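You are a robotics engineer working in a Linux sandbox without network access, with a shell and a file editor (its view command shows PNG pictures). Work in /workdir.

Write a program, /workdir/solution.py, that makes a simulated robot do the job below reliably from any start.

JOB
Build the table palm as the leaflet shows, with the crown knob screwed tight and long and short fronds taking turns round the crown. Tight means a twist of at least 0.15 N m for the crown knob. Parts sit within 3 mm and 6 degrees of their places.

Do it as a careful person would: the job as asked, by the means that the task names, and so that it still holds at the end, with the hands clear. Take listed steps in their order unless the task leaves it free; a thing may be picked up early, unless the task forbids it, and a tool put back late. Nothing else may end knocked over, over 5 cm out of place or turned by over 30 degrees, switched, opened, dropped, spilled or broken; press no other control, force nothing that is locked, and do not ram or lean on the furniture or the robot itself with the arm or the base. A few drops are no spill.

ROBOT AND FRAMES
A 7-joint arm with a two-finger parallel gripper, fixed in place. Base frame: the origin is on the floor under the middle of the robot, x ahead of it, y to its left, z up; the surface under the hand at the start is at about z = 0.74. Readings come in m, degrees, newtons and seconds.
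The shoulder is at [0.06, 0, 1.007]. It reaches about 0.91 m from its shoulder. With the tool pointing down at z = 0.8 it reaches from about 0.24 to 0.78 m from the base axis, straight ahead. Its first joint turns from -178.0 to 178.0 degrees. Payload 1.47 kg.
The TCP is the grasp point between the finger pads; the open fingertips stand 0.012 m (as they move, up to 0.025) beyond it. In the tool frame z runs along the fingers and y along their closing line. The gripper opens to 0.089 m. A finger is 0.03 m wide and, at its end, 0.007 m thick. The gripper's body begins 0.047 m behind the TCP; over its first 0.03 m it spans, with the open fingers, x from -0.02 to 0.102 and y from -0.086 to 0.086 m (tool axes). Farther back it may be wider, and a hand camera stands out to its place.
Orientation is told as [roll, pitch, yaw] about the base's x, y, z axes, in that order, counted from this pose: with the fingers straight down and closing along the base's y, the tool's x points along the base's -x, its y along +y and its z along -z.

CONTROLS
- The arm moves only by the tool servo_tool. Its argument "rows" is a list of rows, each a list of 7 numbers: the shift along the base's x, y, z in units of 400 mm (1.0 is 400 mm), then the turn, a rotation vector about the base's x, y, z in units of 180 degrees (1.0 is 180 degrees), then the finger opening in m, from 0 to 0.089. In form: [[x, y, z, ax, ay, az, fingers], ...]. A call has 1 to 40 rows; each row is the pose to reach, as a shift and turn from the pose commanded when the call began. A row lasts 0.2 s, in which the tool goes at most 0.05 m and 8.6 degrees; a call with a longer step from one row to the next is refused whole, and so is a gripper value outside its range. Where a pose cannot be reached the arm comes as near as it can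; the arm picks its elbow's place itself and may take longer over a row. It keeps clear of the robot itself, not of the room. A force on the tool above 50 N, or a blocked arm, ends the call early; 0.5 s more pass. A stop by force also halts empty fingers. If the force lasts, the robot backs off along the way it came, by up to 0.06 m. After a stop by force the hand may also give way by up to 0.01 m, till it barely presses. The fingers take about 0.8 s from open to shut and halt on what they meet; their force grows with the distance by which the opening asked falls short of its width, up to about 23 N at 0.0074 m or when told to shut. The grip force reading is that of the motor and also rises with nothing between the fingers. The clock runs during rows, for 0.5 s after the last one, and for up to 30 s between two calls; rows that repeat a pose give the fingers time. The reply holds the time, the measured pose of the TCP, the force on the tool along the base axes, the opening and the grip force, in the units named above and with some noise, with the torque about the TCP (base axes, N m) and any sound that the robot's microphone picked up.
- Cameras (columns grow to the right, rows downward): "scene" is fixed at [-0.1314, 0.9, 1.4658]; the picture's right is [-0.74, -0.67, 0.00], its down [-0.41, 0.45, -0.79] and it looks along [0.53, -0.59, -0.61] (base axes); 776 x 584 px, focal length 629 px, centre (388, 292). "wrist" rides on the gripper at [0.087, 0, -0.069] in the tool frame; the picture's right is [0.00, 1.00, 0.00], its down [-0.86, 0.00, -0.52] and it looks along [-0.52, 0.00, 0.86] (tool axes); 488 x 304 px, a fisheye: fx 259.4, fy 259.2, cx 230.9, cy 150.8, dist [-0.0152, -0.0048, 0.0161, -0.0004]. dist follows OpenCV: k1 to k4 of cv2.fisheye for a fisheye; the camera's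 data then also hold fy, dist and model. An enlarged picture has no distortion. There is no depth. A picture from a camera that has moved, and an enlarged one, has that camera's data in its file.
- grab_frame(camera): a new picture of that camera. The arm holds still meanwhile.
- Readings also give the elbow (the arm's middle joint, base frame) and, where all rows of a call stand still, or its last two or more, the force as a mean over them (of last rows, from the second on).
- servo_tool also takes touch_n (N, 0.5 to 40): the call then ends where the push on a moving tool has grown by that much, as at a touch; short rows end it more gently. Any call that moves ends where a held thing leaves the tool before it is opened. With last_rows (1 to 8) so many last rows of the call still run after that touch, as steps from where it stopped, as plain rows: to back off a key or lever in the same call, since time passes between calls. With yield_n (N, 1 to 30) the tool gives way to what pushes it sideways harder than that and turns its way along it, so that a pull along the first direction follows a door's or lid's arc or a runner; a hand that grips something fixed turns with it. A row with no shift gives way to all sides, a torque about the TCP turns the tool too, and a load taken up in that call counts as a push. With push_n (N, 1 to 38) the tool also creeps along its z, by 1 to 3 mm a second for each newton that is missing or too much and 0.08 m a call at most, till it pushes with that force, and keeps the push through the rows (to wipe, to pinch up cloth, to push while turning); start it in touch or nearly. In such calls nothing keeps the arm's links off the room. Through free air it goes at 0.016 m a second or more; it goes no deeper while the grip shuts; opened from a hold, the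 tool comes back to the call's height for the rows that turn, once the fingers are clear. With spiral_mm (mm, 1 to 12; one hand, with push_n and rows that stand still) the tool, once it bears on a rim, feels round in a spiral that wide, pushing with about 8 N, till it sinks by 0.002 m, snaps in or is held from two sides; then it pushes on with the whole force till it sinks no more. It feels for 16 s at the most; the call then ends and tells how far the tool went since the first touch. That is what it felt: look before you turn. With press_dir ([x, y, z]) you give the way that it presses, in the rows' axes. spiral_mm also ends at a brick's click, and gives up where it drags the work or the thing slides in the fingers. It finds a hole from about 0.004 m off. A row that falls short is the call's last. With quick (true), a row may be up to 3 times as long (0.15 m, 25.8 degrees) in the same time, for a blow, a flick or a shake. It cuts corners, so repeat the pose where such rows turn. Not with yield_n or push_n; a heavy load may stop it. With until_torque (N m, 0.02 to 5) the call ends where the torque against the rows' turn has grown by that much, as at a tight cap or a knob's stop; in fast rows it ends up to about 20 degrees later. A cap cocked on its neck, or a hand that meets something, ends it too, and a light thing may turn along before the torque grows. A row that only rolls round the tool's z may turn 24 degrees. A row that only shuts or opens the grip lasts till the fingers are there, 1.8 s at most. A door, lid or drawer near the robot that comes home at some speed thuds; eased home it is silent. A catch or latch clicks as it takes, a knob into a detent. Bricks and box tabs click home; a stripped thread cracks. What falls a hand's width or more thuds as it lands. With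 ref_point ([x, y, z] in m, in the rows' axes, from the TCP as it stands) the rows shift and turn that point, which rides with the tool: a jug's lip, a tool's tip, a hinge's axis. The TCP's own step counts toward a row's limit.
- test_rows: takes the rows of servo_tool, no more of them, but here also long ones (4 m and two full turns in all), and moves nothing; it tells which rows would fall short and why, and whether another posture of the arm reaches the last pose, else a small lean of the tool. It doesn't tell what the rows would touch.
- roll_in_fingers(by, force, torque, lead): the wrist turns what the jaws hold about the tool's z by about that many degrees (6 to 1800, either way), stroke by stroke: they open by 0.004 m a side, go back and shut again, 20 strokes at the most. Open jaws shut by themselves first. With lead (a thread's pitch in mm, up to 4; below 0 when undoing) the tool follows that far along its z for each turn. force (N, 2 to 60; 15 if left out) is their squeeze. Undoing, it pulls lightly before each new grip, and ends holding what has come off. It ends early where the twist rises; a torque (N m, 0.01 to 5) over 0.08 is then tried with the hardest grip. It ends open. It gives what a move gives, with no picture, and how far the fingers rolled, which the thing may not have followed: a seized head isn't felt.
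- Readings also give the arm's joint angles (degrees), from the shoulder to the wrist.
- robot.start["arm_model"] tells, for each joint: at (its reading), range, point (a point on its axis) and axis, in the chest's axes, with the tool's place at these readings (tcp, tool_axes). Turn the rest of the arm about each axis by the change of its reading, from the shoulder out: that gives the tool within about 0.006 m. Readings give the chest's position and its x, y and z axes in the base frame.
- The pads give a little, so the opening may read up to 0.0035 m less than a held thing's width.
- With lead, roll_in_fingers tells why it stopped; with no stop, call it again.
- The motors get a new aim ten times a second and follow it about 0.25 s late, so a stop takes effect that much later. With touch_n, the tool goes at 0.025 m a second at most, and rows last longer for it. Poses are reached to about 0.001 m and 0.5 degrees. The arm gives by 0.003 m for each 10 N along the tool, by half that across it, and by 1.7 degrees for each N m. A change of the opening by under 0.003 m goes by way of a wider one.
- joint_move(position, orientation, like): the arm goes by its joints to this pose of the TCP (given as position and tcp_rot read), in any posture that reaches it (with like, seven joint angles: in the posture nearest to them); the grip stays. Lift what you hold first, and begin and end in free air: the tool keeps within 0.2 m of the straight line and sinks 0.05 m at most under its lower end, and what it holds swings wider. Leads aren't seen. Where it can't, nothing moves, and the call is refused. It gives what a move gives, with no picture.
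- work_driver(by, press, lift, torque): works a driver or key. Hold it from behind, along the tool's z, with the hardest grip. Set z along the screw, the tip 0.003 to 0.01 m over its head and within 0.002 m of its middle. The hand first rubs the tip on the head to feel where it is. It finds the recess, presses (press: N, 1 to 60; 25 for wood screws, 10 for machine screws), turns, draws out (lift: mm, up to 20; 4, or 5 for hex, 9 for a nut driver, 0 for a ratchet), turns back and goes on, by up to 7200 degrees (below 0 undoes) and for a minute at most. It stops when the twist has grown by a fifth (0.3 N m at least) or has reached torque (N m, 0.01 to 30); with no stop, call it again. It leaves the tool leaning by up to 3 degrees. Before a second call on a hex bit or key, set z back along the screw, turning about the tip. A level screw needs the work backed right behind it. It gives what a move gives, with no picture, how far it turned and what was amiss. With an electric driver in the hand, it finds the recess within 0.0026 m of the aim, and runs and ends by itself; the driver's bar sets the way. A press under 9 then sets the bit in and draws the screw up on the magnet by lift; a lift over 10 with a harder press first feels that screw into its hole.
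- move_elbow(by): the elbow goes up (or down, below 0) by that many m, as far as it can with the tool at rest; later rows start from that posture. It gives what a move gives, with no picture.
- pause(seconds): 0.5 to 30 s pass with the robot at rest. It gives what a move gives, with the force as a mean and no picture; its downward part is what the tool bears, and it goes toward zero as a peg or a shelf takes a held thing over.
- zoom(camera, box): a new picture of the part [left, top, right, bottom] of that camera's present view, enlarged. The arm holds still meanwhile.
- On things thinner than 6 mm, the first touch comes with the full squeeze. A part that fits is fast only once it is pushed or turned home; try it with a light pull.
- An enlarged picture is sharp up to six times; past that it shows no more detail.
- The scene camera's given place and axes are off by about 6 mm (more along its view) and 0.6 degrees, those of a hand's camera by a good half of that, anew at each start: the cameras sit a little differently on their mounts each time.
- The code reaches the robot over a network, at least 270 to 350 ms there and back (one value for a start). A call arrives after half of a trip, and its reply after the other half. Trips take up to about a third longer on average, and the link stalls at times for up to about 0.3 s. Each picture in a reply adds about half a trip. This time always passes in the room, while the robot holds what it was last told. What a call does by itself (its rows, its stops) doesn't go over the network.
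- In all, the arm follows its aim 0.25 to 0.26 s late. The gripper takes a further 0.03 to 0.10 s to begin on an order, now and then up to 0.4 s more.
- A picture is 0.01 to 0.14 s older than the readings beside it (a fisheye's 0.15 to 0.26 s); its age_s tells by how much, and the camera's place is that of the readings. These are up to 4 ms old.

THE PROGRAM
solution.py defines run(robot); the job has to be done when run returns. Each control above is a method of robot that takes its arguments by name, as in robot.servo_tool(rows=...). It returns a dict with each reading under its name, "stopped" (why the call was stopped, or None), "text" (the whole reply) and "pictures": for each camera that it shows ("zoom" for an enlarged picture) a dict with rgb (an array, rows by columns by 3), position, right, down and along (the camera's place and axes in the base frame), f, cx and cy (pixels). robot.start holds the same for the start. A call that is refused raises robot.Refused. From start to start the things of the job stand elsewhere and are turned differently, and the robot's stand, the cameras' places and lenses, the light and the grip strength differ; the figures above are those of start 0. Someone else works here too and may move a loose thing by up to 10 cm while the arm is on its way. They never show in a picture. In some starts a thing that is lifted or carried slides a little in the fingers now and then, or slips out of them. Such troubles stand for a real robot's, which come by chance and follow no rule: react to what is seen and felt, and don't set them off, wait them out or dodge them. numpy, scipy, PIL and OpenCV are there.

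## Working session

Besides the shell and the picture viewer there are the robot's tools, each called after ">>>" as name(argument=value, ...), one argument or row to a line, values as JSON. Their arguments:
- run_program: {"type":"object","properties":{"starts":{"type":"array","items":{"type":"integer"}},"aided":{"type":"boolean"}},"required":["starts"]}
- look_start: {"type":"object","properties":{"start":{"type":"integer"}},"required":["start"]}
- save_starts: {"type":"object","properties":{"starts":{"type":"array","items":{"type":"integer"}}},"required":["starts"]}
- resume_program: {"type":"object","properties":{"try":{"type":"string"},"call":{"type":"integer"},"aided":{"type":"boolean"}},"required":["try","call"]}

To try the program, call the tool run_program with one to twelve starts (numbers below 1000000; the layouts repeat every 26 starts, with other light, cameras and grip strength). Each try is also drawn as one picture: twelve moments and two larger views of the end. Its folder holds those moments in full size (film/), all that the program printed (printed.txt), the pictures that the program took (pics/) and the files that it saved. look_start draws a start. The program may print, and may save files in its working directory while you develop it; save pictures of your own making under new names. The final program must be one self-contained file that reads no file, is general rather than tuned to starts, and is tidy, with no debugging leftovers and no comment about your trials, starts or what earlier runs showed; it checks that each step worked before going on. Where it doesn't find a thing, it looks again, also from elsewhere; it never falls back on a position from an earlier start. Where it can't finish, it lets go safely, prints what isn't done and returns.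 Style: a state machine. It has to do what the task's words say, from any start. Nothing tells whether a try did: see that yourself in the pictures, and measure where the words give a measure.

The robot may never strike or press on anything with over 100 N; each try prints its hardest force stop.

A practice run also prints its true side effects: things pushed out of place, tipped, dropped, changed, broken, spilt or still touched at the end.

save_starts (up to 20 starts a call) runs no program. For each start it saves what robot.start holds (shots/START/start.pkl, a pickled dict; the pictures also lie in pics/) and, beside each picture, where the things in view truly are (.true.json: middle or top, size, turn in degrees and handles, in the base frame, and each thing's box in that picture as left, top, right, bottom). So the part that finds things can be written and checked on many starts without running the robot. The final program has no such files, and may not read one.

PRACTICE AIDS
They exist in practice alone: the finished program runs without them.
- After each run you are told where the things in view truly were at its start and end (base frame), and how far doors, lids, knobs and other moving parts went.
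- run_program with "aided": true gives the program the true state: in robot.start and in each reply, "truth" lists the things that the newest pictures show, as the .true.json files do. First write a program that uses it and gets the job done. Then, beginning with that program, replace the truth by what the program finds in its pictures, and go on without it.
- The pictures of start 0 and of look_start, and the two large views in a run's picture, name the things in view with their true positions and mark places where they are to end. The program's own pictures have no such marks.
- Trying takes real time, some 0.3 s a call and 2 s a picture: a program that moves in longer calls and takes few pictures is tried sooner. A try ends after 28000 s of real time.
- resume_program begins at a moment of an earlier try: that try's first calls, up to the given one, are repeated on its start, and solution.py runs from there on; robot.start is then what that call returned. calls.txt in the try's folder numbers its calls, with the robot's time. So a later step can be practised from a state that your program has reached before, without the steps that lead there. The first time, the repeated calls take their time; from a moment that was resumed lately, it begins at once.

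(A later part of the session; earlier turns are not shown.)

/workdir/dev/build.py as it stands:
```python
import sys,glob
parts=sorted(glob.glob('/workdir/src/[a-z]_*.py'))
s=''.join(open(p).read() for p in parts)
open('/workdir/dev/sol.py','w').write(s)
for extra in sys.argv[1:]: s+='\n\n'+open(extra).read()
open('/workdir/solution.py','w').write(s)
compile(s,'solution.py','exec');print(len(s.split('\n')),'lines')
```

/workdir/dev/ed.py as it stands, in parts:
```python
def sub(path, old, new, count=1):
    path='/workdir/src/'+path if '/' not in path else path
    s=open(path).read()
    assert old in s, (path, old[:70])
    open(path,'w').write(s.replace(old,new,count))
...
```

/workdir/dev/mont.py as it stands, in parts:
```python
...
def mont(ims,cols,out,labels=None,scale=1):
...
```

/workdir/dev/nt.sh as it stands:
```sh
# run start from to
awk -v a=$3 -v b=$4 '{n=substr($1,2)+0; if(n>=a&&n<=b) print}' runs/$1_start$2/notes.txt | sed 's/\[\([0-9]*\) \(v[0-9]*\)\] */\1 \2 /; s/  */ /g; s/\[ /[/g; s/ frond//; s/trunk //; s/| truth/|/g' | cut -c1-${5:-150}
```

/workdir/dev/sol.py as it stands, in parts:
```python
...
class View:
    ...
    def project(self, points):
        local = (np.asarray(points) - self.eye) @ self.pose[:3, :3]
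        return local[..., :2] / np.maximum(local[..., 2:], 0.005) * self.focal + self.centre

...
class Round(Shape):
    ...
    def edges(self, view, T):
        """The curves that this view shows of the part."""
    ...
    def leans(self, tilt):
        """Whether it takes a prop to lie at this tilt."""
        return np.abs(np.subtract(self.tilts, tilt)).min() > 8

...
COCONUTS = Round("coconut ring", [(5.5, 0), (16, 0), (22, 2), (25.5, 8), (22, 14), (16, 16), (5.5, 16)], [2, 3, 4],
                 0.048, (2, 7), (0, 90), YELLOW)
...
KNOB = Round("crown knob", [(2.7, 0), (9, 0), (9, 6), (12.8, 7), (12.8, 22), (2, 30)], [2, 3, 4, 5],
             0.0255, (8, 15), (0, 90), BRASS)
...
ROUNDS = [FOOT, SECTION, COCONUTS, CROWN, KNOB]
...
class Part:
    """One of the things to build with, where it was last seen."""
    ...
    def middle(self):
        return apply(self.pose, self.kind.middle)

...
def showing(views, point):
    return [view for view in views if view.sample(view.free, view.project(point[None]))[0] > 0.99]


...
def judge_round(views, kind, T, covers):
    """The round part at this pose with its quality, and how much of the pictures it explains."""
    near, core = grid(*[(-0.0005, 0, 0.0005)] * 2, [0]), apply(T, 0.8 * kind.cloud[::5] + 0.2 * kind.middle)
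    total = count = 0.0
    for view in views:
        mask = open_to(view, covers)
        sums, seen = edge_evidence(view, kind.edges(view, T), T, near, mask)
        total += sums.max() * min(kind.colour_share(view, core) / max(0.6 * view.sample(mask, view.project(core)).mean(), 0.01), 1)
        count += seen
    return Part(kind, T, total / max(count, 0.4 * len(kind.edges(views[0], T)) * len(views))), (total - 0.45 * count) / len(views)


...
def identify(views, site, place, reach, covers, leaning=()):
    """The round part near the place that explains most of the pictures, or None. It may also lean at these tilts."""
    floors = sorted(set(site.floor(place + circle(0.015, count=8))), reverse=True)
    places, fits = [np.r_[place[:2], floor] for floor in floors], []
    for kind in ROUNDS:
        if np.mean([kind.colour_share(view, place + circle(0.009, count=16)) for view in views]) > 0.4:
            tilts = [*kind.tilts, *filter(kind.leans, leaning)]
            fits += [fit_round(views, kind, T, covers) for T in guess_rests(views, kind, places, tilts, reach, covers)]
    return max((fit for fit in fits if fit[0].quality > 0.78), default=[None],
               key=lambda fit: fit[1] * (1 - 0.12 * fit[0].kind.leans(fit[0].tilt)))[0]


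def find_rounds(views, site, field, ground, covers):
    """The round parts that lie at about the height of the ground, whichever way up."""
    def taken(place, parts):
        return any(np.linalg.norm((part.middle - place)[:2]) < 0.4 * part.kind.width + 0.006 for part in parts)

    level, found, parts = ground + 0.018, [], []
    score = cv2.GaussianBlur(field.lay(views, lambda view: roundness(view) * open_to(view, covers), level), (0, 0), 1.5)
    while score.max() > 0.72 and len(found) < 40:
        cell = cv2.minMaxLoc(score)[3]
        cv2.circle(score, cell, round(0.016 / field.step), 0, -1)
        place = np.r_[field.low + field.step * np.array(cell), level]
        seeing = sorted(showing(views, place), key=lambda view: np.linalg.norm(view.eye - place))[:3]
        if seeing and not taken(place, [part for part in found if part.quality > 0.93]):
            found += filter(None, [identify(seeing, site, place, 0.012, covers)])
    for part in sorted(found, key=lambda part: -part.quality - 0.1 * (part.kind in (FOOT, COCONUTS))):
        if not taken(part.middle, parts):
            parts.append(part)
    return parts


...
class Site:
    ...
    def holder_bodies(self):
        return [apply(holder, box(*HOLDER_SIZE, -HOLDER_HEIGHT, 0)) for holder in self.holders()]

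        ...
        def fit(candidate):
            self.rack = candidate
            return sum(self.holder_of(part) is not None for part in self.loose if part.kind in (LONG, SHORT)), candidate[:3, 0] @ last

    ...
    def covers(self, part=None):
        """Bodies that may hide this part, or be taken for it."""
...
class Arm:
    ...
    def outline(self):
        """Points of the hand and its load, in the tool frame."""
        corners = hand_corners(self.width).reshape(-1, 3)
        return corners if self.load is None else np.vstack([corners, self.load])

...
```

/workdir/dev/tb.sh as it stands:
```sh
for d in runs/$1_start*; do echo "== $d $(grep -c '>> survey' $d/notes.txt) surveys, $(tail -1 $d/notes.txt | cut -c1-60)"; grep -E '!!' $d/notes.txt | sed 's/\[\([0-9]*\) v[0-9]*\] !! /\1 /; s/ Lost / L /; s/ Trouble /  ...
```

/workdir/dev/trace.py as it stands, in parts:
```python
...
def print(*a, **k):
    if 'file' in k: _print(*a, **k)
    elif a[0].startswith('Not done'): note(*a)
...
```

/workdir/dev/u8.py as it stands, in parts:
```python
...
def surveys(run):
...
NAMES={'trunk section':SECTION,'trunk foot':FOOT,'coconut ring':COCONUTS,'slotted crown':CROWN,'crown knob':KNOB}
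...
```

View /workdir/pics/m.png

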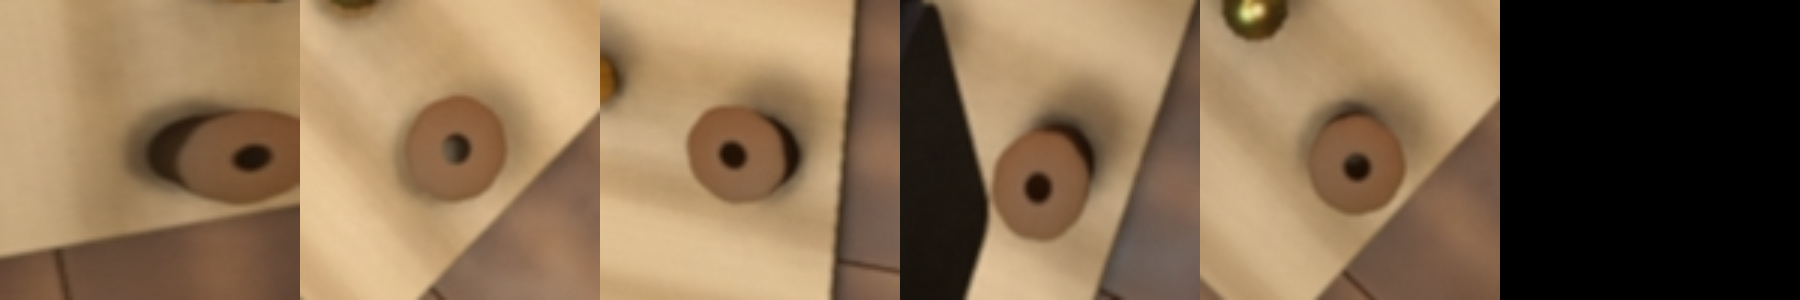

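```bash
cd /workdir; cat > dev/v9.py <<'E'
import sys;sys.path.insert(0,'/workdir/dev')
from v1 import *
ims=[]
for s in (79,81,82,83):
    run=f'019_start{s}';vs,site,truth,call=surveys(run)[0]
    T=[t for t in truth if 'frond' not in t['name']]
    for p in site.loose:
        if p.kind in ROUNDS:
            t=min(T,key=lambda t:np.linalg.norm(p.middle-t['centre']))
            if np.linalg.norm(p.middle-t['centre'])>.01 or p.kind.name[-4:] not in t['name']:
                print(s,p.kind.name,p.middle.round(3),round(p.tilt),t['name'],t['centre'])
                for v in sorted(showing(vs,p.middle),key=lambda v:np.linalg.norm(v.eye-p.middle))[:2]:
                    q=v.project(p.middle[None])[0];im=outline(v,p.kind,p.pose);ims.append(cv2.resize(cv2.getRectSubPix(im,(110,110),tuple(map(float,q))),(220,220)))
mont(ims,8,'/workdir/pics/m.png')
E
export OMP_NUM_THREADS=1; python dev/v9.py
```

```text
79 trunk foot [0.722 0.753 0.761] 118 trunk section [0.576, 0.582, 0.753]
79 crown knob [0.382 0.307 0.754] 1 trunk section [0.345, 0.439, 0.753]
79 trunk section [0.492 0.566 0.756] 78 trunk section [0.494, 0.596, 0.753]
81 crown knob [0.515 0.258 0.756] 3 trunk section [0.613, 0.329, 0.753]
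82 trunk foot [0.563 0.656 0.762] 112 slotted crown [0.411, 0.419, 0.759]
82 crown knob [0.473 0.292 0.763] 2 trunk section [0.548, 0.335, 0.753]
83 crown knob [0.321 0.397 0.764] 1 trunk foot [0.235, 0.305, 0.753]
```

View /workdir/pics/m.png

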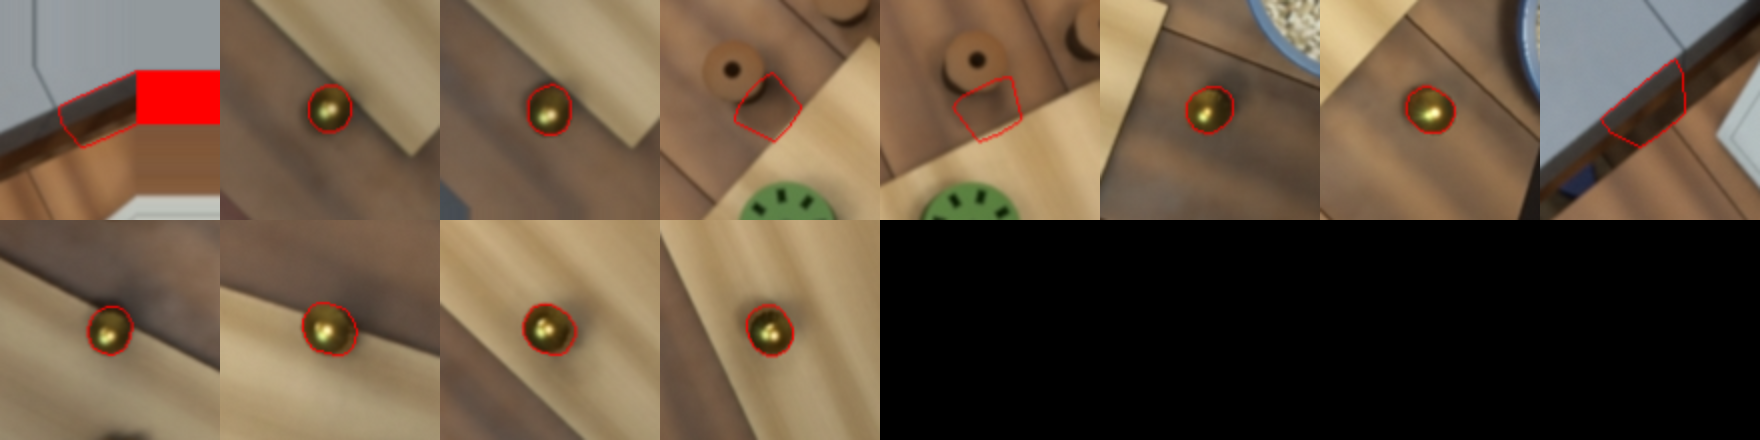

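```bash
cd /workdir; cat > /tmp/e.py <<'E'
import sys;sys.path.insert(0,'dev')
from ed import *
sub('src/e_parts.py','''    return max((fit for fit in fits if fit[0].quality > 0.78), default=[None],
               key=lambda fit: fit[1] * (1 - 0.12 * fit[0].kind.leans(fit[0].tilt)))[0]''','''    least = max([0.78] + [part.quality - 0.07 for part, _ in fits if not part.kind.leans(part.tilt)])
    return max((fit for fit in fits if fit[0].quality > (0.78 if fit[0].kind is KNOB else least)), default=[None],
               key=lambda fit: fit[1] * (1 - 0.12 * fit[0].kind.leans(fit[0].tilt)))[0]''')
sub('src/e_parts.py','''    return Part(kind, T, total / max(count, 0.4 * len(kind.edges(views[0], T)) * len(views))), (total - 0.45 * count) / len(views)''','''    quality = total / max(count, 0.4 * len(kind.edges(views[0], T)) * len(views))
    return Part(kind, T, quality), (total - 0.45 * count) / len(views)''')
sub('src/e_parts.py','''            found += filter(None, [identify(seeing, site, place, 0.012, covers)])
''','''            for part in filter(None, [identify(seeing, site, place, 0.012, covers)]):
                found.append(Part(part.kind, part.pose, part.quality if len(seeing) > 1 else min(part.quality, 0.8)))
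''')
E
python /tmp/e.py; python dev/build.py; cat > dev/v10.py <<'E'
import sys;sys.path.insert(0,'/workdir/dev')
from v1 import *
from u8 import NAMES
import sol
_f=sol.fit_round;F=[]
def f(*a):
    r=_f(*a);F.append(r);return r
sol.fit_round=f
for run in sys.argv[1:]:
  for vs,site,truth,call in surveys(run)[-1:] if run[:3]=='018' else surveys(run)[:1]:
    site.loose=[];cov=site.covers()+site.holder_bodies();out=[];n=0
    for t in truth:
        if t['name'] in NAMES and t['centre'][2]<.78 and np.linalg.norm(t['centre'][:2]-site.pot[:2,3])>.05 and (t['name'][:5]=='trunk' or t['tilt']>10):
            p=np.r_[t['centre'][:2],.758]+[.002,-.001,0];see=sorted(showing(vs,p),key=lambda v:np.linalg.norm(v.eye-p))[:3];F.clear()
            r=sol.identify(see,site,p,.012,cov);n+=1
            if r is None or r.kind is not NAMES[t['name']] or min(abs(r.tilt-t['tilt']),abs(180-r.tilt-t['tilt']) if r.kind is COCONUTS else 99)>15: out.append((t['name'],t['tilt'],r and (r.kind.name,round(r.tilt)),[(q.kind.name[-4:],round(q.tilt),round(float(q.quality),2),round(e)) for q,e in F]))
    print(run,n,out,flush=True)
E
export OMP_NUM_THREADS=1; (python dev/v10.py 019_start{78,79,80,81,82,83,84,86,87,88,89} > /tmp/a.txt 2>&1 & python dev/v10.py 018_start{52,53,54,55,56,58,61,62} > /tmp/b.txt 2>&1; wait); cat /tmp/a.txt /tmp/b.txt | cut -c1-600
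```

```text
2482 lines
019_start78 6 []
019_start79 5 []
019_start80 5 []
019_start81 5 []
019_start82 5 []
019_start83 5 []
019_start84 5 []
019_start86 5 []
019_start87 5 []
019_start88 5 []
019_start89 5 []
018_start52 6 [('trunk section', 23, ('trunk section', 3), [('foot', 2, 0.65, 34), ('foot', 1, 0.67, 36), ('foot', 119, 0.64, 35), ('tion', 83, 0.81, 55), ('tion', 3, 0.95, 61), ('tion', 178, 0.75, 47)])]
018_start53 7 []
018_start54 6 [('trunk foot', 59, ('trunk section', 2), [('foot', 178, 0.65, 24), ('foot', 121, 0.41, 17), ('foot', 1, 0.46, 16), ('tion', 79, 0.83, 28), ('tion', 2, 0.94, 26), ('tion', 179, 0.53, 15)]), ('trunk section', 81, None, [])]
018_start55 6 [('trunk section', 81, None, [])]
018_start56 7 []
018_start58 5 []
018_start61 6 []
018_start62 6 []
```

```bash
cd /workdir; python dev/build.py dev/dbg.py dev/trace.py; rm -rf /tmp/src_020; cp -r src /tmp/src_020; rm -rf runs/019_start*/pics runs/01[0-6]_start*/pics; df -h /workdir | tail -1
```

```text
2600 lines
/dev/vda        252G  7.2G   74G   9% /
```

>>> run_program(
  starts=[104,106,107,108,109,110,111,113,114,115],
  aided=true,
)

```text
start 104: the program ran to its end; ended at 1722 s after 864 calls; force stops 0; side effects: none; picture: runs/020_start104/film.png
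truly, at the start (base frame, m): weighted palm pot middle [0.567, 0.175, 0.851], turned 162.0 degrees; trunk foot middle [0.361, 0.423, 0.761], turned 94.0 degrees; trunk section middle [0.446, 0.347, 0.761], turned -179.0 degrees; trunk section middle [0.557, 0.385, 0.753], turned 161.0 degrees; trunk section middle [0.318, 0.33, 0.761], turned -145.0 degrees; trunk section middle [0.243, 0.602, 0.753], turned -34.0 degrees; coconut ring middle [0.382, 0.206, 0.748], turned -93.0 degrees; slotted crown middle [0.275, 0.434, 0.757], turned 73.0 degrees; long frond middle [0.344, 0.025, 0.775], turned -2.0 degrees; short frond middle [0.292, 0.142, 0.75], turned -153.0 degrees; long frond middle [0.339, -0.105, 0.775], turned -2.0 degrees; short frond middle [0.329, -0.039, 0.794], turned -2.0 degrees; long frond middle [0.503, -0.313, 0.768], turned 157.0 degrees; short frond middle [0.412, -0.31, 0.752], turned -167.0 degrees; long frond middle [0.336, -0.17, 0.775], turned -2.0 degrees; short frond middle [0.466, -0.11, 0.794], turned -2.0 degrees
truly, at the end (base frame, m): weighted palm pot middle [0.567, 0.174, 0.851], turned 162.0 degrees; trunk foot middle [0.567, 0.174, 0.791], turned 94.0 degrees; trunk section middle [0.567, 0.174, 0.817], turned 94.0 degrees; trunk section middle [0.566, 0.174, 0.844], turned 156.0 degrees; trunk section middle [0.567, 0.174, 0.871], turned -137.0 degrees; trunk section middle [0.567, 0.174, 0.898], turned -39.0 degrees; coconut ring middle [0.567, 0.174, 0.92], turned -94.0 degrees; slotted crown middle [0.567, 0.175, 0.939], turned -17.0 degrees; long frond middle [0.591, 0.253, 0.96], turned 73.0 degrees; short frond middle [0.505, 0.142, 0.979], turned -152.0 degrees; long frond middle [0.645, 0.15, 0.96], turned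 -17.0 degrees; short frond middle [0.599, 0.113, 0.979], turned -62.0 degrees; long frond middle [0.488, 0.2, 0.96], turned 163.0 degrees; short frond middle [0.628, 0.207, 0.979], turned 28.0 degrees; long frond middle [0.543, 0.096, 0.96], turned -107.0 degrees; short frond middle [0.535, 0.237, 0.979], turned 118.0 degrees

start 106: the program ran to its end; ended at 2502 s after 1279 calls; force stops 0; side effects: none; picture: runs/020_start106/film.png
truly, at the start (base frame, m): weighted palm pot middle [0.577, 0.068, 0.851], turned 86.0 degrees; trunk foot middle [0.408, 0.494, 0.761], turned -175.0 degrees; trunk section middle [0.227, 0.298, 0.753], turned 52.0 degrees; trunk section middle [0.279, 0.093, 0.753], turned 17.0 degrees; trunk section middle [0.558, 0.22, 0.753], turned 115.0 degrees; trunk section middle [0.327, 0.266, 0.761], turned -112.0 degrees; coconut ring middle [0.203, 0.439, 0.748], turned 35.0 degrees; slotted crown middle [0.241, 0.198, 0.751], turned 136.0 degrees; long frond middle [0.349, -0.09, 0.775], turned 0.0 degrees; short frond middle [0.477, -0.154, 0.794], turned 0.0 degrees; long frond middle [0.35, -0.22, 0.775], turned 0.0 degrees; short frond middle [0.337, -0.155, 0.794], turned 0.0 degrees; long frond middle [0.527, -0.38, 0.768], turned -17.0 degrees; short frond middle [0.387, 0.001, 0.754], turned 149.0 degrees; long frond middle [0.328, -0.34, 0.761], turned 92.0 degrees; short frond middle [0.478, -0.219, 0.794], turned 0.0 degrees
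truly, at the end (base frame, m): weighted palm pot middle [0.577, 0.068, 0.851], turned 86.0 degrees; trunk foot middle [0.577, 0.068, 0.791], turned -179.0 degrees; trunk section middle [0.577, 0.069, 0.898], turned 51.0 degrees; trunk section middle [0.577, 0.068, 0.844], turned -30.0 degrees; trunk section middle [0.577, 0.068, 0.817], turned 78.0 degrees; trunk section middle [0.577, 0.068, 0.871], turned -106.0 degrees; coconut ring middle [0.577, 0.068, 0.92], turned 29.0 degrees; slotted crown middle [0.577, 0.068, 0.939], turned 106.0 degrees; long frond middle [0.649, 0.028, 0.96], turned -29.0 degrees; short frond middle [0.597, 0.001, 0.979], turned -74.0 degrees; long frond middle [0.617, 0.14, 0.96], turned 61.0 degrees; short frond middle [0.558, 0.135, 0.979], turned 106.0 degrees; long frond middle [0.505, 0.108, 0.96], turned 151.0 degrees; short frond middle [0.51, 0.049, 0.979], turned -164.0 degrees; long frond middle [0.538, -0.004, 0.96], turned -119.0 degrees; short frond middle [0.644, 0.087, 0.979], turned 16.0 degrees

start 107: the program ran to its end; ended at 1531 s after 777 calls; force stops 0; side effects: none; picture: runs/020_start107/film.png
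truly, at the start (base frame, m): weighted palm pot middle [0.636, 0.201, 0.851], turned 85.0 degrees; trunk foot middle [0.333, 0.57, 0.753], turned -115.0 degrees; trunk section middle [0.616, 0.564, 0.753], turned 113.0 degrees; trunk section middle [0.613, 0.329, 0.753], turned -17.0 degrees; trunk section middle [0.371, 0.257, 0.753], turned 173.0 degrees; trunk section middle [0.421, 0.577, 0.761], turned -79.0 degrees; coconut ring middle [0.322, 0.481, 0.748], turned 43.0 degrees; slotted crown middle [0.544, 0.586, 0.759], turned 9.0 degrees; long frond middle [0.423, 0.009, 0.775], turned 4.0 degrees; short frond middle [0.385, 0.129, 0.749], turned 130.0 degrees; long frond middle [0.433, -0.121, 0.775], turned 4.0 degrees; short frond middle [0.415, -0.057, 0.794], turned 4.0 degrees; long frond middle [0.577, -0.175, 0.775], turned 4.0 degrees; short frond middle [0.55, 0.019, 0.794], turned 4.0 degrees; long frond middle [0.438, -0.186, 0.775], turned 4.0 degrees; short frond middle [0.56, -0.111, 0.794], turned 4.0 degrees
truly, at the end (base frame, m): weighted palm pot middle [0.636, 0.201, 0.851], turned 85.0 degrees; trunk foot middle [0.636, 0.201, 0.791], turned -114.0 degrees; trunk section middle [0.636, 0.201, 0.871], turned 82.0 degrees; trunk section middle [0.636, 0.201, 0.817], turned -172.0 degrees; trunk section middle [0.636, 0.201, 0.844], turned 147.0 degrees; trunk section middle [0.636, 0.201, 0.898], turned -73.0 degrees; coconut ring middle [0.635, 0.201, 0.92], turned 42.0 degrees; slotted crown middle [0.636, 0.201, 0.939], turned -66.0 degrees; long frond middle [0.67, 0.126, 0.96], turned -66.0 degrees; short frond middle [0.571, 0.226, 0.979], turned 159.0 degrees; long frond middle [0.603, 0.276, 0.96], turned 114.0 degrees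; short frond middle [0.612, 0.136, 0.979], turned -111.0 degrees; long frond middle [0.711, 0.235, 0.96], turned 24.0 degrees; short frond middle [0.701, 0.176, 0.979], turned -21.0 degrees; long frond middle [0.562, 0.167, 0.96], turned -156.0 degrees; short frond middle [0.661, 0.266, 0.979], turned 69.0 degrees

start 108: the program ran to its end; ended at 2578 s after 1549 calls; force stops 0; side effects: none; picture: runs/020_start108/film.png
truly, at the start (base frame, m): weighted palm pot middle [0.515, 0.033, 0.851], turned 19.0 degrees; trunk foot middle [0.238, 0.204, 0.753], turned -118.0 degrees; trunk section middle [0.296, 0.435, 0.761], turned -77.0 degrees; trunk section middle [0.523, 0.194, 0.753], turned -94.0 degrees; trunk section middle [0.548, 0.335, 0.753], turned 103.0 degrees; trunk section middle [0.287, 0.052, 0.753], turned 135.0 degrees; coconut ring middle [0.392, 0.24, 0.756], turned 143.0 degrees; slotted crown middle [0.411, 0.419, 0.759], turned -143.0 degrees; long frond middle [0.332, -0.122, 0.775], turned 0.0 degrees; short frond middle [0.459, -0.187, 0.794], turned 0.0 degrees; long frond middle [0.332, -0.252, 0.775], turned 0.0 degrees; short frond middle [0.316, -0.376, 0.757], turned -46.0 degrees; long frond middle [0.447, -0.445, 0.757], turned -37.0 degrees; short frond middle [0.459, -0.122, 0.794], turned 0.0 degrees; long frond middle [0.332, -0.317, 0.775], turned 0.0 degrees; short frond middle [0.686, -0.255, 0.749], turned 170.0 degrees
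truly, at the end (base frame, m): weighted palm pot middle [0.516, 0.032, 0.851], turned 17.0 degrees; trunk foot middle [0.516, 0.032, 0.791], turned -115.0 degrees; trunk section middle [0.516, 0.032, 0.898], turned -136.0 degrees; trunk section middle [0.515, 0.031, 0.817], turned -99.0 degrees; trunk section middle [0.516, 0.031, 0.871], turned -68.0 degrees; trunk section middle [0.516, 0.032, 0.844], turned 136.0 degrees; coconut ring middle [0.516, 0.032, 0.92], turned 142.0 degrees; slotted crown middle [0.516, 0.032, 0.939], turned 126.0 degrees; long frond middle [0.564, -0.034, 0.96], turned -54.0 degrees; short frond middle [0.527, 0.101, 0.979], turned 81.0 degrees; long frond middle [0.582, 0.08, 0.96], turned 36.0 degrees; short frond middle [0.221, -0.317, 0.794], turned -180.0 degrees; long frond middle [0.449, -0.016, 0.96], turned -144.0 degrees; short frond middle [0.585, 0.02, 0.979], turned -9.0 degrees; long frond middle [0.468, 0.099, 0.96], turned 126.0 degrees; short frond middle [0.505, -0.037, 0.979], turned -99.0 degrees

start 109: the program ran to its end; ended at 1407 s after 699 calls; force stops 0; side effects: none; picture: runs/020_start109/film.png
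truly, at the start (base frame, m): weighted palm pot middle [0.463, 0.084, 0.851], turned 108.0 degrees; trunk foot middle [0.235, 0.305, 0.753], turned -9.0 degrees; trunk section middle [0.409, 0.232, 0.761], turned 110.0 degrees; trunk section middle [0.287, 0.118, 0.753], turned -9.0 degrees; trunk section middle [0.459, 0.448, 0.761], turned -166.0 degrees; trunk section middle [0.24, 0.059, 0.753], turned 97.0 degrees; coconut ring middle [0.344, 0.588, 0.748], turned -45.0 degrees; slotted crown middle [0.336, 0.238, 0.759], turned 74.0 degrees; long frond middle [0.274, -0.095, 0.761], turned -67.0 degrees; short frond middle [0.472, -0.167, 0.794], turned 7.0 degrees; long frond middle [0.353, -0.247, 0.775], turned 7.0 degrees; short frond middle [0.333, -0.184, 0.794], turned 7.0 degrees; long frond middle [0.497, -0.345, 0.761], turned 46.0 degrees; short frond middle [0.465, -0.103, 0.794], turned 7.0 degrees; long frond middle [0.338, -0.377, 0.761], turned 38.0 degrees; short frond middle [0.48, -0.232, 0.794], turned 7.0 degrees
truly, at the end (base frame, m): weighted palm pot middle [0.463, 0.083, 0.851], turned 108.0 degrees; trunk foot middle [0.462, 0.083, 0.791], turned -4.0 degrees; trunk section middle [0.462, 0.083, 0.817], turned 104.0 degrees; trunk section middle [0.463, 0.083, 0.844], turned -25.0 degrees; trunk section middle [0.463, 0.083, 0.898], turned 117.0 degrees; trunk section middle [0.462, 0.083, 0.871], turned 88.0 degrees; coconut ring middle [0.462, 0.084, 0.92], turned -45.0 degrees; slotted crown middle [0.462, 0.083, 0.939], turned -16.0 degrees; long frond middle [0.422, 0.155, 0.96], turned 119.0 degrees; short frond middle [0.481, 0.15, 0.979], turned 74.0 degrees; long frond middle [0.502, 0.011, 0.96], turned -61.0 degrees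; short frond middle [0.443, 0.016, 0.979], turned -106.0 degrees; long frond middle [0.534, 0.123, 0.96], turned 29.0 degrees; short frond middle [0.529, 0.063, 0.979], turned -16.0 degrees; long frond middle [0.391, 0.042, 0.96], turned -151.0 degrees; short frond middle [0.395, 0.101, 0.979], turned 164.0 degrees

start 110: the program ran to its end; ended at 1711 s after 839 calls; force stops 0; side effects: none; picture: runs/020_start110/film.png
truly, at the start (base frame, m): weighted palm pot middle [0.483, 0.252, 0.851], turned -88.0 degrees; trunk foot middle [0.599, 0.471, 0.753], turned 100.0 degrees; trunk section middle [0.313, 0.661, 0.753], turned 34.0 degrees; trunk section middle [0.473, 0.512, 0.761], turned 167.0 degrees; trunk section middle [0.443, 0.715, 0.753], turned 5.0 degrees; trunk section middle [0.451, 0.446, 0.761], turned -96.0 degrees; coconut ring middle [0.291, 0.545, 0.748], turned -126.0 degrees; slotted crown middle [0.405, 0.603, 0.759], turned -51.0 degrees; long frond middle [0.329, 0.016, 0.761], turned 14.0 degrees; short frond middle [0.647, 0.234, 0.749], turned -116.0 degrees; long frond middle [0.4, -0.069, 0.775], turned 2.0 degrees; short frond middle [0.324, 0.255, 0.749], turned -33.0 degrees; long frond middle [0.639, -0.147, 0.761], turned 166.0 degrees; short frond middle [0.523, 0.066, 0.794], turned 2.0 degrees; long frond middle [0.458, -0.206, 0.768], turned 66.0 degrees; short frond middle [0.527, -0.064, 0.794], turned 2.0 degrees
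truly, at the end (base frame, m): weighted palm pot middle [0.482, 0.251, 0.851], turned -90.0 degrees; trunk foot middle [0.482, 0.251, 0.791], turned -74.0 degrees; trunk section middle [0.482, 0.251, 0.898], turned -109.0 degrees; trunk section middle [0.482, 0.252, 0.844], turned 164.0 degrees; trunk section middle [0.482, 0.251, 0.871], turned -58.0 degrees; trunk section middle [0.482, 0.252, 0.817], turned -148.0 degrees; coconut ring middle [0.483, 0.251, 0.92], turned -115.0 degrees; slotted crown middle [0.482, 0.25, 0.939], turned -113.0 degrees; long frond middle [0.558, 0.218, 0.96], turned -23.0 degrees; short frond middle [0.648, 0.233, 0.75], turned -114.0 degrees; long frond middle [0.515, 0.326, 0.96], turned 67.0 degrees; short frond middle [0.29, -0.074, 0.77], turned -126.0 degrees; long frond middle [0.407, 0.282, 0.96], turned 157.0 degrees; short frond middle [0.547, 0.276, 0.979], turned 22.0 degrees; long frond middle [0.45, 0.175, 0.96], turned -113.0 degrees; short frond middle [0.456, 0.315, 0.979], turned 112.0 degrees

start 111: the program ran to its end; ended at 2979 s after 1497 calls; force stops 0; side effects: palm frond7 on the floor; picture: runs/020_start111/film.png
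truly, at the start (base frame, m): weighted palm pot middle [0.324, 0.089, 0.851], turned 109.0 degrees; trunk foot middle [0.555, 0.204, 0.753], turned -143.0 degrees; trunk section middle [0.352, 0.232, 0.761], turned -50.0 degrees; trunk section middle [0.454, 0.488, 0.761], turned -119.0 degrees; trunk section middle [0.403, 0.388, 0.761], turned -121.0 degrees; trunk section middle [0.532, 0.441, 0.753], turned -58.0 degrees; coconut ring middle [0.216, 0.483, 0.748], turned 153.0 degrees; slotted crown middle [0.559, 0.303, 0.751], turned 21.0 degrees; long frond middle [0.332, -0.072, 0.775], turned 0.0 degrees; short frond middle [0.543, 0.076, 0.749], turned -16.0 degrees; long frond middle [0.332, -0.202, 0.775], turned 0.0 degrees; short frond middle [0.319, -0.137, 0.794], turned 0.0 degrees; long frond middle [0.485, -0.316, 0.761], turned 145.0 degrees; short frond middle [0.459, -0.072, 0.794], turned 0.0 degrees; long frond middle [0.332, -0.267, 0.775], turned 0.0 degrees; short frond middle [0.291, -0.392, 0.749], turned 0.0 degrees
truly, at the end (base frame, m): weighted palm pot middle [0.324, 0.09, 0.851], turned 108.0 degrees; trunk foot middle [0.324, 0.089, 0.791], turned -151.0 degrees; trunk section middle [0.324, 0.089, 0.817], turned -151.0 degrees; trunk section middle [0.324, 0.09, 0.898], turned -117.0 degrees; trunk section middle [0.324, 0.089, 0.844], turned -129.0 degrees; trunk section middle [0.324, 0.089, 0.871], turned -82.0 degrees; coconut ring middle [0.323, 0.09, 0.92], turned 149.0 degrees; slotted crown middle [0.323, 0.09, 0.939], turned -130.0 degrees; long frond middle [0.405, 0.097, 0.96], turned 5.0 degrees; short frond middle [0.278, 0.036, 0.979], turned -130.0 degrees; long frond middle [0.331, 0.008, 0.96], turned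 -85.0 degrees; short frond middle [0.377, 0.045, 0.979], turned -40.0 degrees; long frond middle [0.241, 0.082, 0.96], turned -175.0 degrees; short frond middle [0.459, -0.072, 0.794], turned 0.0 degrees; long frond middle [0.315, 0.171, 0.96], turned 95.0 degrees; crown knob middle [0.324, 0.09, 0.965], turned 23.0 degrees

start 113: the program ran to its end; ended at 2291 s after 1202 calls; force stops 0; side effects: none; picture: runs/020_start113/film.png
truly, at the start (base frame, m): weighted palm pot middle [0.665, 0.182, 0.851], turned -38.0 degrees; trunk foot middle [0.523, 0.378, 0.761], turned -170.0 degrees; trunk section middle [0.634, 0.574, 0.753], turned -106.0 degrees; trunk section middle [0.645, 0.426, 0.753], turned -39.0 degrees; trunk section middle [0.474, 0.145, 0.753], turned 125.0 degrees; trunk section middle [0.453, 0.532, 0.761], turned -165.0 degrees; coconut ring middle [0.333, 0.498, 0.748], turned 72.0 degrees; slotted crown middle [0.339, 0.343, 0.751], turned -130.0 degrees; long frond middle [0.446, 0.021, 0.775], turned -4.0 degrees; short frond middle [0.335, 0.161, 0.75], turned 118.0 degrees; long frond middle [0.437, -0.109, 0.775], turned -4.0 degrees; short frond middle [0.429, -0.043, 0.794], turned -4.0 degrees; long frond middle [0.562, -0.222, 0.769], turned 151.0 degrees; short frond middle [0.573, 0.012, 0.794], turned -4.0 degrees; long frond middle [0.356, -0.272, 0.768], turned -49.0 degrees; short frond middle [0.564, -0.118, 0.794], turned -4.0 degrees
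truly, at the end (base frame, m): weighted palm pot middle [0.665, 0.182, 0.851], turned -38.0 degrees; trunk foot middle [0.665, 0.182, 0.791], turned -173.0 degrees; trunk section middle [0.665, 0.182, 0.871], turned -152.0 degrees; trunk section middle [0.665, 0.182, 0.844], turned -65.0 degrees; trunk section middle [0.665, 0.182, 0.817], turned 115.0 degrees; trunk section middle [0.665, 0.182, 0.898], turned -160.0 degrees; coconut ring middle [0.665, 0.182, 0.92], turned 83.0 degrees; slotted crown middle [0.665, 0.182, 0.939], turned -133.0 degrees; long frond middle [0.726, 0.126, 0.96], turned -43.0 degrees; short frond middle [0.595, 0.179, 0.979], turned -178.0 degrees; long frond middle [0.605, 0.238, 0.96], turned 137.0 degrees; short frond middle [0.667, 0.112, 0.979], turned -88.0 degrees; long frond middle [0.721, 0.242, 0.96], turned 47.0 degrees; short frond middle [0.735, 0.185, 0.979], turned 2.0 degrees; long frond middle [0.61, 0.121, 0.96], turned -133.0 degrees; short frond middle [0.662, 0.251, 0.979], turned 92.0 degrees

start 114: the program ran to its end; ended at 2058 s after 1045 calls; force stops 0; side effects: palm frond5 on the floor; picture: runs/020_start114/film.png
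truly, at the start (base frame, m): weighted palm pot middle [0.492, 0.139, 0.851], turned -78.0 degrees; trunk foot middle [0.562, 0.399, 0.753], turned 37.0 degrees; trunk section middle [0.416, 0.287, 0.761], turned 13.0 degrees; trunk section middle [0.576, 0.279, 0.753], turned 75.0 degrees; trunk section middle [0.562, 0.616, 0.753], turned 170.0 degrees; trunk section middle [0.473, 0.507, 0.761], turned 69.0 degrees; coconut ring middle [0.288, 0.452, 0.748], turned 171.0 degrees; slotted crown middle [0.396, 0.548, 0.759], turned 109.0 degrees; long frond middle [0.382, -0.022, 0.775], turned 0.0 degrees; short frond middle [0.509, -0.087, 0.794], turned 0.0 degrees; long frond middle [0.382, -0.152, 0.775], turned 0.0 degrees; short frond middle [0.369, -0.087, 0.794], turned 0.0 degrees; long frond middle [0.549, -0.34, 0.768], turned -58.0 degrees; short frond middle [0.285, 0.079, 0.742], turned 54.0 degrees; long frond middle [0.377, -0.341, 0.757], turned -155.0 degrees; short frond middle [0.509, -0.152, 0.794], turned 0.0 degrees
truly, at the end (base frame, m): weighted palm pot middle [0.491, 0.139, 0.851], turned -78.0 degrees; trunk foot middle [0.491, 0.139, 0.791], turned -106.0 degrees; trunk section middle [0.491, 0.138, 0.817], turned -66.0 degrees; trunk section middle [0.492, 0.139, 0.871], turned -113.0 degrees; trunk section middle [0.491, 0.139, 0.898], turned 125.0 degrees; trunk section middle [0.491, 0.138, 0.844], turned 78.0 degrees; coconut ring middle [0.491, 0.138, 0.92], turned 173.0 degrees; slotted crown middle [0.491, 0.138, 0.939], turned 108.0 degrees; long frond middle [0.564, 0.101, 0.96], turned -27.0 degrees; short frond middle [0.557, 0.16, 0.979], turned 18.0 degrees; long frond middle [0.528, 0.212, 0.96], turned 63.0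 degrees; short frond middle [0.47, 0.205, 0.979], turned 108.0 degrees; long frond middle [0.418, 0.176, 0.96], turned 153.0 degrees; short frond middle [0.18, -0.006, 0.055], turned -140.0 degrees; long frond middle [0.453, 0.065, 0.96], turned -117.0 degrees; short frond middle [0.512, 0.072, 0.979], turned -72.0 degrees

start 115: the program ran to its end; ended at 1915 s after 988 calls; force stops 0; side effects: none; picture: runs/020_start115/film.png
truly, at the start (base frame, m): weighted palm pot middle [0.454, 0.095, 0.851], turned -93.0 degrees; trunk foot middle [0.611, 0.131, 0.753], turned 31.0 degrees; trunk section middle [0.226, 0.304, 0.753], turned 31.0 degrees; trunk section middle [0.245, 0.136, 0.753], turned -34.0 degrees; trunk section middle [0.359, 0.447, 0.761], turned -161.0 degrees; trunk section middle [0.242, 0.234, 0.753], turned 77.0 degrees; coconut ring middle [0.301, 0.542, 0.748], turned -140.0 degrees; slotted crown middle [0.262, 0.429, 0.755], turned -62.0 degrees; long frond middle [0.331, 0.092, 0.757], turned 89.0 degrees; short frond middle [0.493, -0.143, 0.794], turned 0.0 degrees; long frond middle [0.303, -0.2, 0.761], turned 54.0 degrees; short frond middle [0.271, 0.013, 0.749], turned -76.0 degrees; long frond middle [0.591, -0.087, 0.757], turned 97.0 degrees; short frond middle [0.512, -0.381, 0.75], turned -140.0 degrees; long frond middle [0.286, -0.348, 0.761], turned 47.0 degrees; short frond middle [0.493, -0.208, 0.794], turned 0.0 degrees
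truly, at the end (base frame, m): weighted palm pot middle [0.454, 0.096, 0.851], turned -94.0 degrees; trunk foot middle [0.455, 0.096, 0.791], turned 15.0 degrees; trunk section middle [0.455, 0.096, 0.871], turned 36.0 degrees; trunk section middle [0.454, 0.096, 0.817], turned -44.0 degrees; trunk section middle [0.454, 0.096, 0.898], turned 129.0 degrees; trunk section middle [0.454, 0.096, 0.844], turned 15.0 degrees; coconut ring middle [0.454, 0.096, 0.92], turned 129.0 degrees; slotted crown middle [0.454, 0.096, 0.939], turned 175.0 degrees; long frond middle [0.448, 0.014, 0.96], turned -95.0 degrees; short frond middle [0.508, 0.14, 0.979], turned 40.0 degrees; long frond middle [0.462, 0.178, 0.96], turned 85.0 degrees; short frond middle [0.499, 0.043, 0.979], turned -50.0 degrees; long frond middle [0.536, 0.089, 0.96], turned -5.0 degrees; short frond middle [0.401, 0.051, 0.979], turned -140.0 degrees; long frond middle [0.373, 0.103, 0.96], turned 175.0 degrees; short frond middle [0.41, 0.15, 0.979], turned 130.0 degrees
```

```bash
cd /workdir; bash dev/tb.sh 020; for s in 104 106 107 108 109 110 111 113 114 115; do echo $s $(grep ' plan ' runs/020_start$s/notes.txt | awk '{print $4}' | grep -v 'thread\|screw\|plant' | tr '\n' ' '); done
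```

```text
== runs/020_start104 1 surveys, [864 v156] END 16 1721.9 cpu 276

== runs/020_start106 5 surveys, [1279 v211] END 16 2502.0 cpu 495
340 screw L part has slipped out of fingers;420 screw L part has slipped out of fingers;888 plant L short frond does not go in;1085 park L part has slipped out of fingers;
== runs/020_start107 2 surveys, [777 v146] END 16 1531.1 cpu 335
208 pick L fingers have no proper hold of section;
== runs/020_start108 6 surveys, [1549 v225] END 15 2577.5 cpu 416
67 pick L foot has been moved;693 choose L no short frond is in sight and in reach;918 plant L short frond does not go in;1126 plant L short frond does not go in;1322 plant L short frond does not go in;1534 plant L short frond does not go in;
== runs/020_start109 1 surveys, [699 v126] END 16 1407.0 cpu 250

== runs/020_start110 2 surveys, [839 v147] END 14 1710.9 cpu 357
199 thread L part has slipped out of fingers;687 set_down T there is no way to where short frond is to go;833 park L short frond does not go in;833 set_down T there is no way to where short frond is to go;833 recover T there is no place for short frond;833 recover T there is no place for short frond;833 recover T there is no place for short frond;833 recover T there is no place for short frond;833 recover T there is no place for short frond;833 recover T there is no place for short frond;833 recover T there is no place for short frond;
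== runs/020_start111 10 surveys, [1497 v288] END 15 2979.1 cpu 691
236 thread L part has slipped out of fingers;372 thread L part has slipped out of fingers;1039 check_frond L short frond is not seen in its place;1106 choose L no short frond is in sight and in reach;1159 measure_crown L crown's slots are not in sight;1222 choose L no short frond is in sight and in reach;1295 choose L no short frond is in sight and in reach;1360 choose L no short frond is in sight and in reach;1423 choose L no short frond is in sight and in reach;1496 choose L no short frond is in sight and in reach;
== runs/020_start113 6 surveys, [1202 v219] END 16 2290.6 cpu 457
280 thread L part has slipped out of fingers;344 pick L fingers have no proper hold of coconut ring;614 inspect L long frond is not where it was;975 park L part has slipped out of fingers;1048 turn_over L part has slipped out of fingers;1150 plant T there is no way to where short frond is to go;
== runs/020_start114 9 surveys, [1045 v243] END 15 2058.1 cpu 412
129 pick L section has been moved;593 inspect T servo_tool was refused: row 1 steps farther than a row c;743 inspect L short frond is not where it was;786 choose L no short frond is in sight and in reach;829 choose L no short frond is in sight and in reach;872 choose L no short frond is in sight and in reach;915 choose L no short frond is in sight and in reach;958 choose L no short frond is in sight and in reach;1001 choose L no short frond is in sight and in reach;1044 choose L no short frond is in sight and in reach;
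== runs/020_start115 2 surveys, [988 v152] END 16 1914.9 cpu 313
248 pick L section has been moved;
104 turn_over park park set_down park
106 set_down set_down set_down turn_over park park
107 park
108 park park
109
110 set_down turn_over set_down park
111 set_down park park
113 turn_over turn_over park turn_over turn_over
114 turn_over park
115 park park
```

```bash
cd /workdir; bash dev/nt.sh 020 108 685 1000 170 | grep -v '>> \(choose\|lift\)' | head -70
```

```text
687 v137 >> check_frond short t 1377.6
693 v139 crownfit (array([0., 0., 0.]), np.float64(-0.3), ' | d[0.1 0.2 0. ] yaw126 tilt0', 'my yaw', np.float64(-99.5))
693 v139 planted q0.97 [-0.7 0.2 0.3] [-0.2 0.7 0.2] | d[0.2 1.8 2. ] yaw-99 tilt3
693 v139 !! choose Lost no short is in sight and in reach
693 v139 >> recover short t 1386.7
693 v139 >> survey short t 1386.7
731 v150 pot [-0.6 -2.4 0. ]
731 v150 >> map_table short t 1433.8
731 v150 map [('shorfr', 0.9)] cpu 10
731 v150 >> measure_crown short t 1433.8
740 v153 crownfit (array([-0.1, 0. , 0. ]), np.float64(0.4), ' | d[-0. 0.1 0. ] yaw126 tilt0', 'my yaw', np.float64(-55.1))
740 v153 crown [516. 32.1 928. ] yaw-55 tilt0.0 | d[-0. 0.1 0. ] yaw126 tilt0
740 v153 >> inspect short t 1456.6
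748 v155 refit q0.94 moved 0.8 [305.3 -320.9 752.7] yaw-46 tilt81.4 | d[0.6 -0.7 -0.3] yaw-46 tilt82
748 v155 >> inspect_holder short t 1470.3
754 v157 holder [-0.1 0.1 0. ]
754 v157 >> pick short t 1481.0
754 v157 plan park cost 20.6 tilt 44/51 tip [11. 5. 20.] x [-0.4 0.8 -0.5] goal [270.1 -317.9 766. ] yaw-180 tilt0.0
757 v158 refit q0.93 moved 0.1 [305.4 -320.9 752.7] yaw-46 tilt81.7 | d[0.7 -0.7 -0.2] yaw-46 tilt82
762 v158 width 0.0126
765 v158 >> park short t 1499.8
768 v159 inhand prior | d[-1.1 1.1 0.6] yaw-179 tilt1 KEPT [0. 0. 0.] [0. 0. 0.] | d[-1.1 1.1 0.6] yaw-179 tilt1
773 v159 press 3 part at [269.4 -317.6 767.1] off [-0.7 0.2 8. ] F [1.1 0.4 0.4]
774 v159 press 5 part at [269.4 -317.7 767.1] off [0. -0.1 7. ] F [0.7 -0.1 0.4]
777 v159 >> inspect short t 1519.9
783 v161 refit q0.96 moved 1.1 [269.3 -317.9 766.8] yaw-180 tilt3.3 | d[-0.3 0.9 1. ] yaw-180 tilt3
783 v161 >> pick short t 1529.3
783 v161 plan plant cost 21.4 tilt 27/30 tip [16. 0. 16.] x [0.9 0. 0.5] goal [499.3 20.4 950. ] yaw-145 tilt0.0
786 v162 refit q0.96 moved 0.1 [269.3 -318. 766.9] yaw-180 tilt3.6 | d[-0.5 0.9 0.8] yaw-180 tilt3
791 v162 width 0.0078
794 v162 weight 0.04
795 v162 >> plant short t 1553.0
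798 v163 crownfit None
798 v163 knobfit [0.6 -0.8 0. ] 0.86 0.68 
798 v163 pot None
801 v164 inhand prior | d[-0.6 -0.6 -0.3] yaw-145 tilt1 KEPT [0. 0. 0.] [0. 0. 0.] | d[-0.6 -0.6 -0.3] yaw-145 tilt1
805 v164 press 3 part at [500.2 20.7 982.5] off [0.4 0.2 39.5] F [1.1 0.4 0.3]
812 v164 press 3 part at [501. 21.7 982. ] off [0.8 0.7 39. ] F [1.3 0.2 0.7]
817 v164 press 3 part at [500.1 19.9 983. ] off [-0.1 0.1 40. ] F [0.5 0.3 0.5]
822 v164 press 3 part at [499.6 22.8 982.2] off [0.6 0.9 39.2] F [2. 0.3 1.6]
829 v164 press 3 part at [499.9 21.4 982.2] off [1.3 -0.2 39.2] F [0. 0.1 0.6]
836 v164 press 3 part at [499.2 20.9 983. ] off [0.6 1.7 40. ] F [0.1 1. 0.5]
843 v164 press 3 part at [498.7 21.9 982.8] off [-0.1 -0.1 39.8] F [0.7 0.3 0.5]
850 v164 press 3 part at [502.3 20.5 981.8] off [0.7 -0.4 38.8] F [0.1 0.6 0.8]
857 v164 press 3 part at [499.2 19.2 983.3] off [0. 0.4 40.3] F [1.3 0.4 -0.3]
864 v164 press 3 part at [501.3 22.2 981.8] off [0. 0.1 38.8] F [-0.9 0.2 0.4]
869 v164 press 3 part at [497.8 21. 983.3] off [0.5 0.8 40.3] F [1. -0.3 1. ]
876 v164 press 3 part at [498.1 19. 983.9] off [0.2 0.2 40.9] F [0.8 1.2 0.3]
883 v164 press 3 part at [500.7 18.8 983. ] off [0.5 0.3 40. ] F [0.7 0.7 1.1]
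888 v164 press 3 part at [498.4 17. 984.3] off [-0.7 -0.6 41.3] F [0.8 -0.3 0.4]
895 v164 press 3 part at [497.6 20.4 984. ] off [1. 0.4 41. ] F [-0.1 0.4 1.1]
902 v164 press 3 part at [497.4 22.3 983.3] off [0. -0.1 40.3] F [0.3 0.6 0.2]
909 v164 press 3 part at [500.5 18.9 982.8] off [0.8 0.7 39.8] F [-0.7 0.1 0.9]
916 v164 press 3 part at [498.6 23.2 982.5] off [0.5 0.3 39.5] F [0.1 0.7 0.7]
918 v164 !! plant Lost the short does not go in
918 v164 >> recover short t 1707.9
918 v164 >> park short t 1707.9
921 v165 inhand prior | d[-1.2 -0.3 -0.5] yaw-179 tilt0 KEPT [0. 0. 0.] [0. 0. 0.] | d[-1.2 -0.3 -0.5] yaw-179 tilt0
926 v165 press 3 part at [269.8 -318.5 766. ] off [0. -0.5 6.1] F [0.6 -0.4 0.1]
927 v165 press 5 part at [269.7 -318.4 766.1] off [-0.1 0.1 5.2] F [0.3 -0.6 0. ]
930 v165 >> survey short t 1727.1
966 v176 pot [1.6 1.4 0. ]
966 v176 >> map_table short t 1774.0
966 v176 map [('shorfr', 0.95)] cpu 10
966 v176 >> measure_crown short t 1774.0
977 v179 crownfit (array([-0., -0., 0.]), np.float64(-1.8), ' | d[0. 0.1 0. ] yaw126 tilt0', 'my yaw', np.float64(-56.8))
977 v179 crown [516. 32.1 928. ] yaw-57 tilt0.0 | d[0. 0.1 0. ] yaw126 tilt0
977 v179 >> inspect short t 1797.8
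987 v181 refit q0.96 moved 0.8 [269.2 -318.4 766.3] yaw-180 tilt3.3 | d[-1.4 -0.5 0.5] yaw-180 tilt3
987 v181 >> pick short t 1812.8
```

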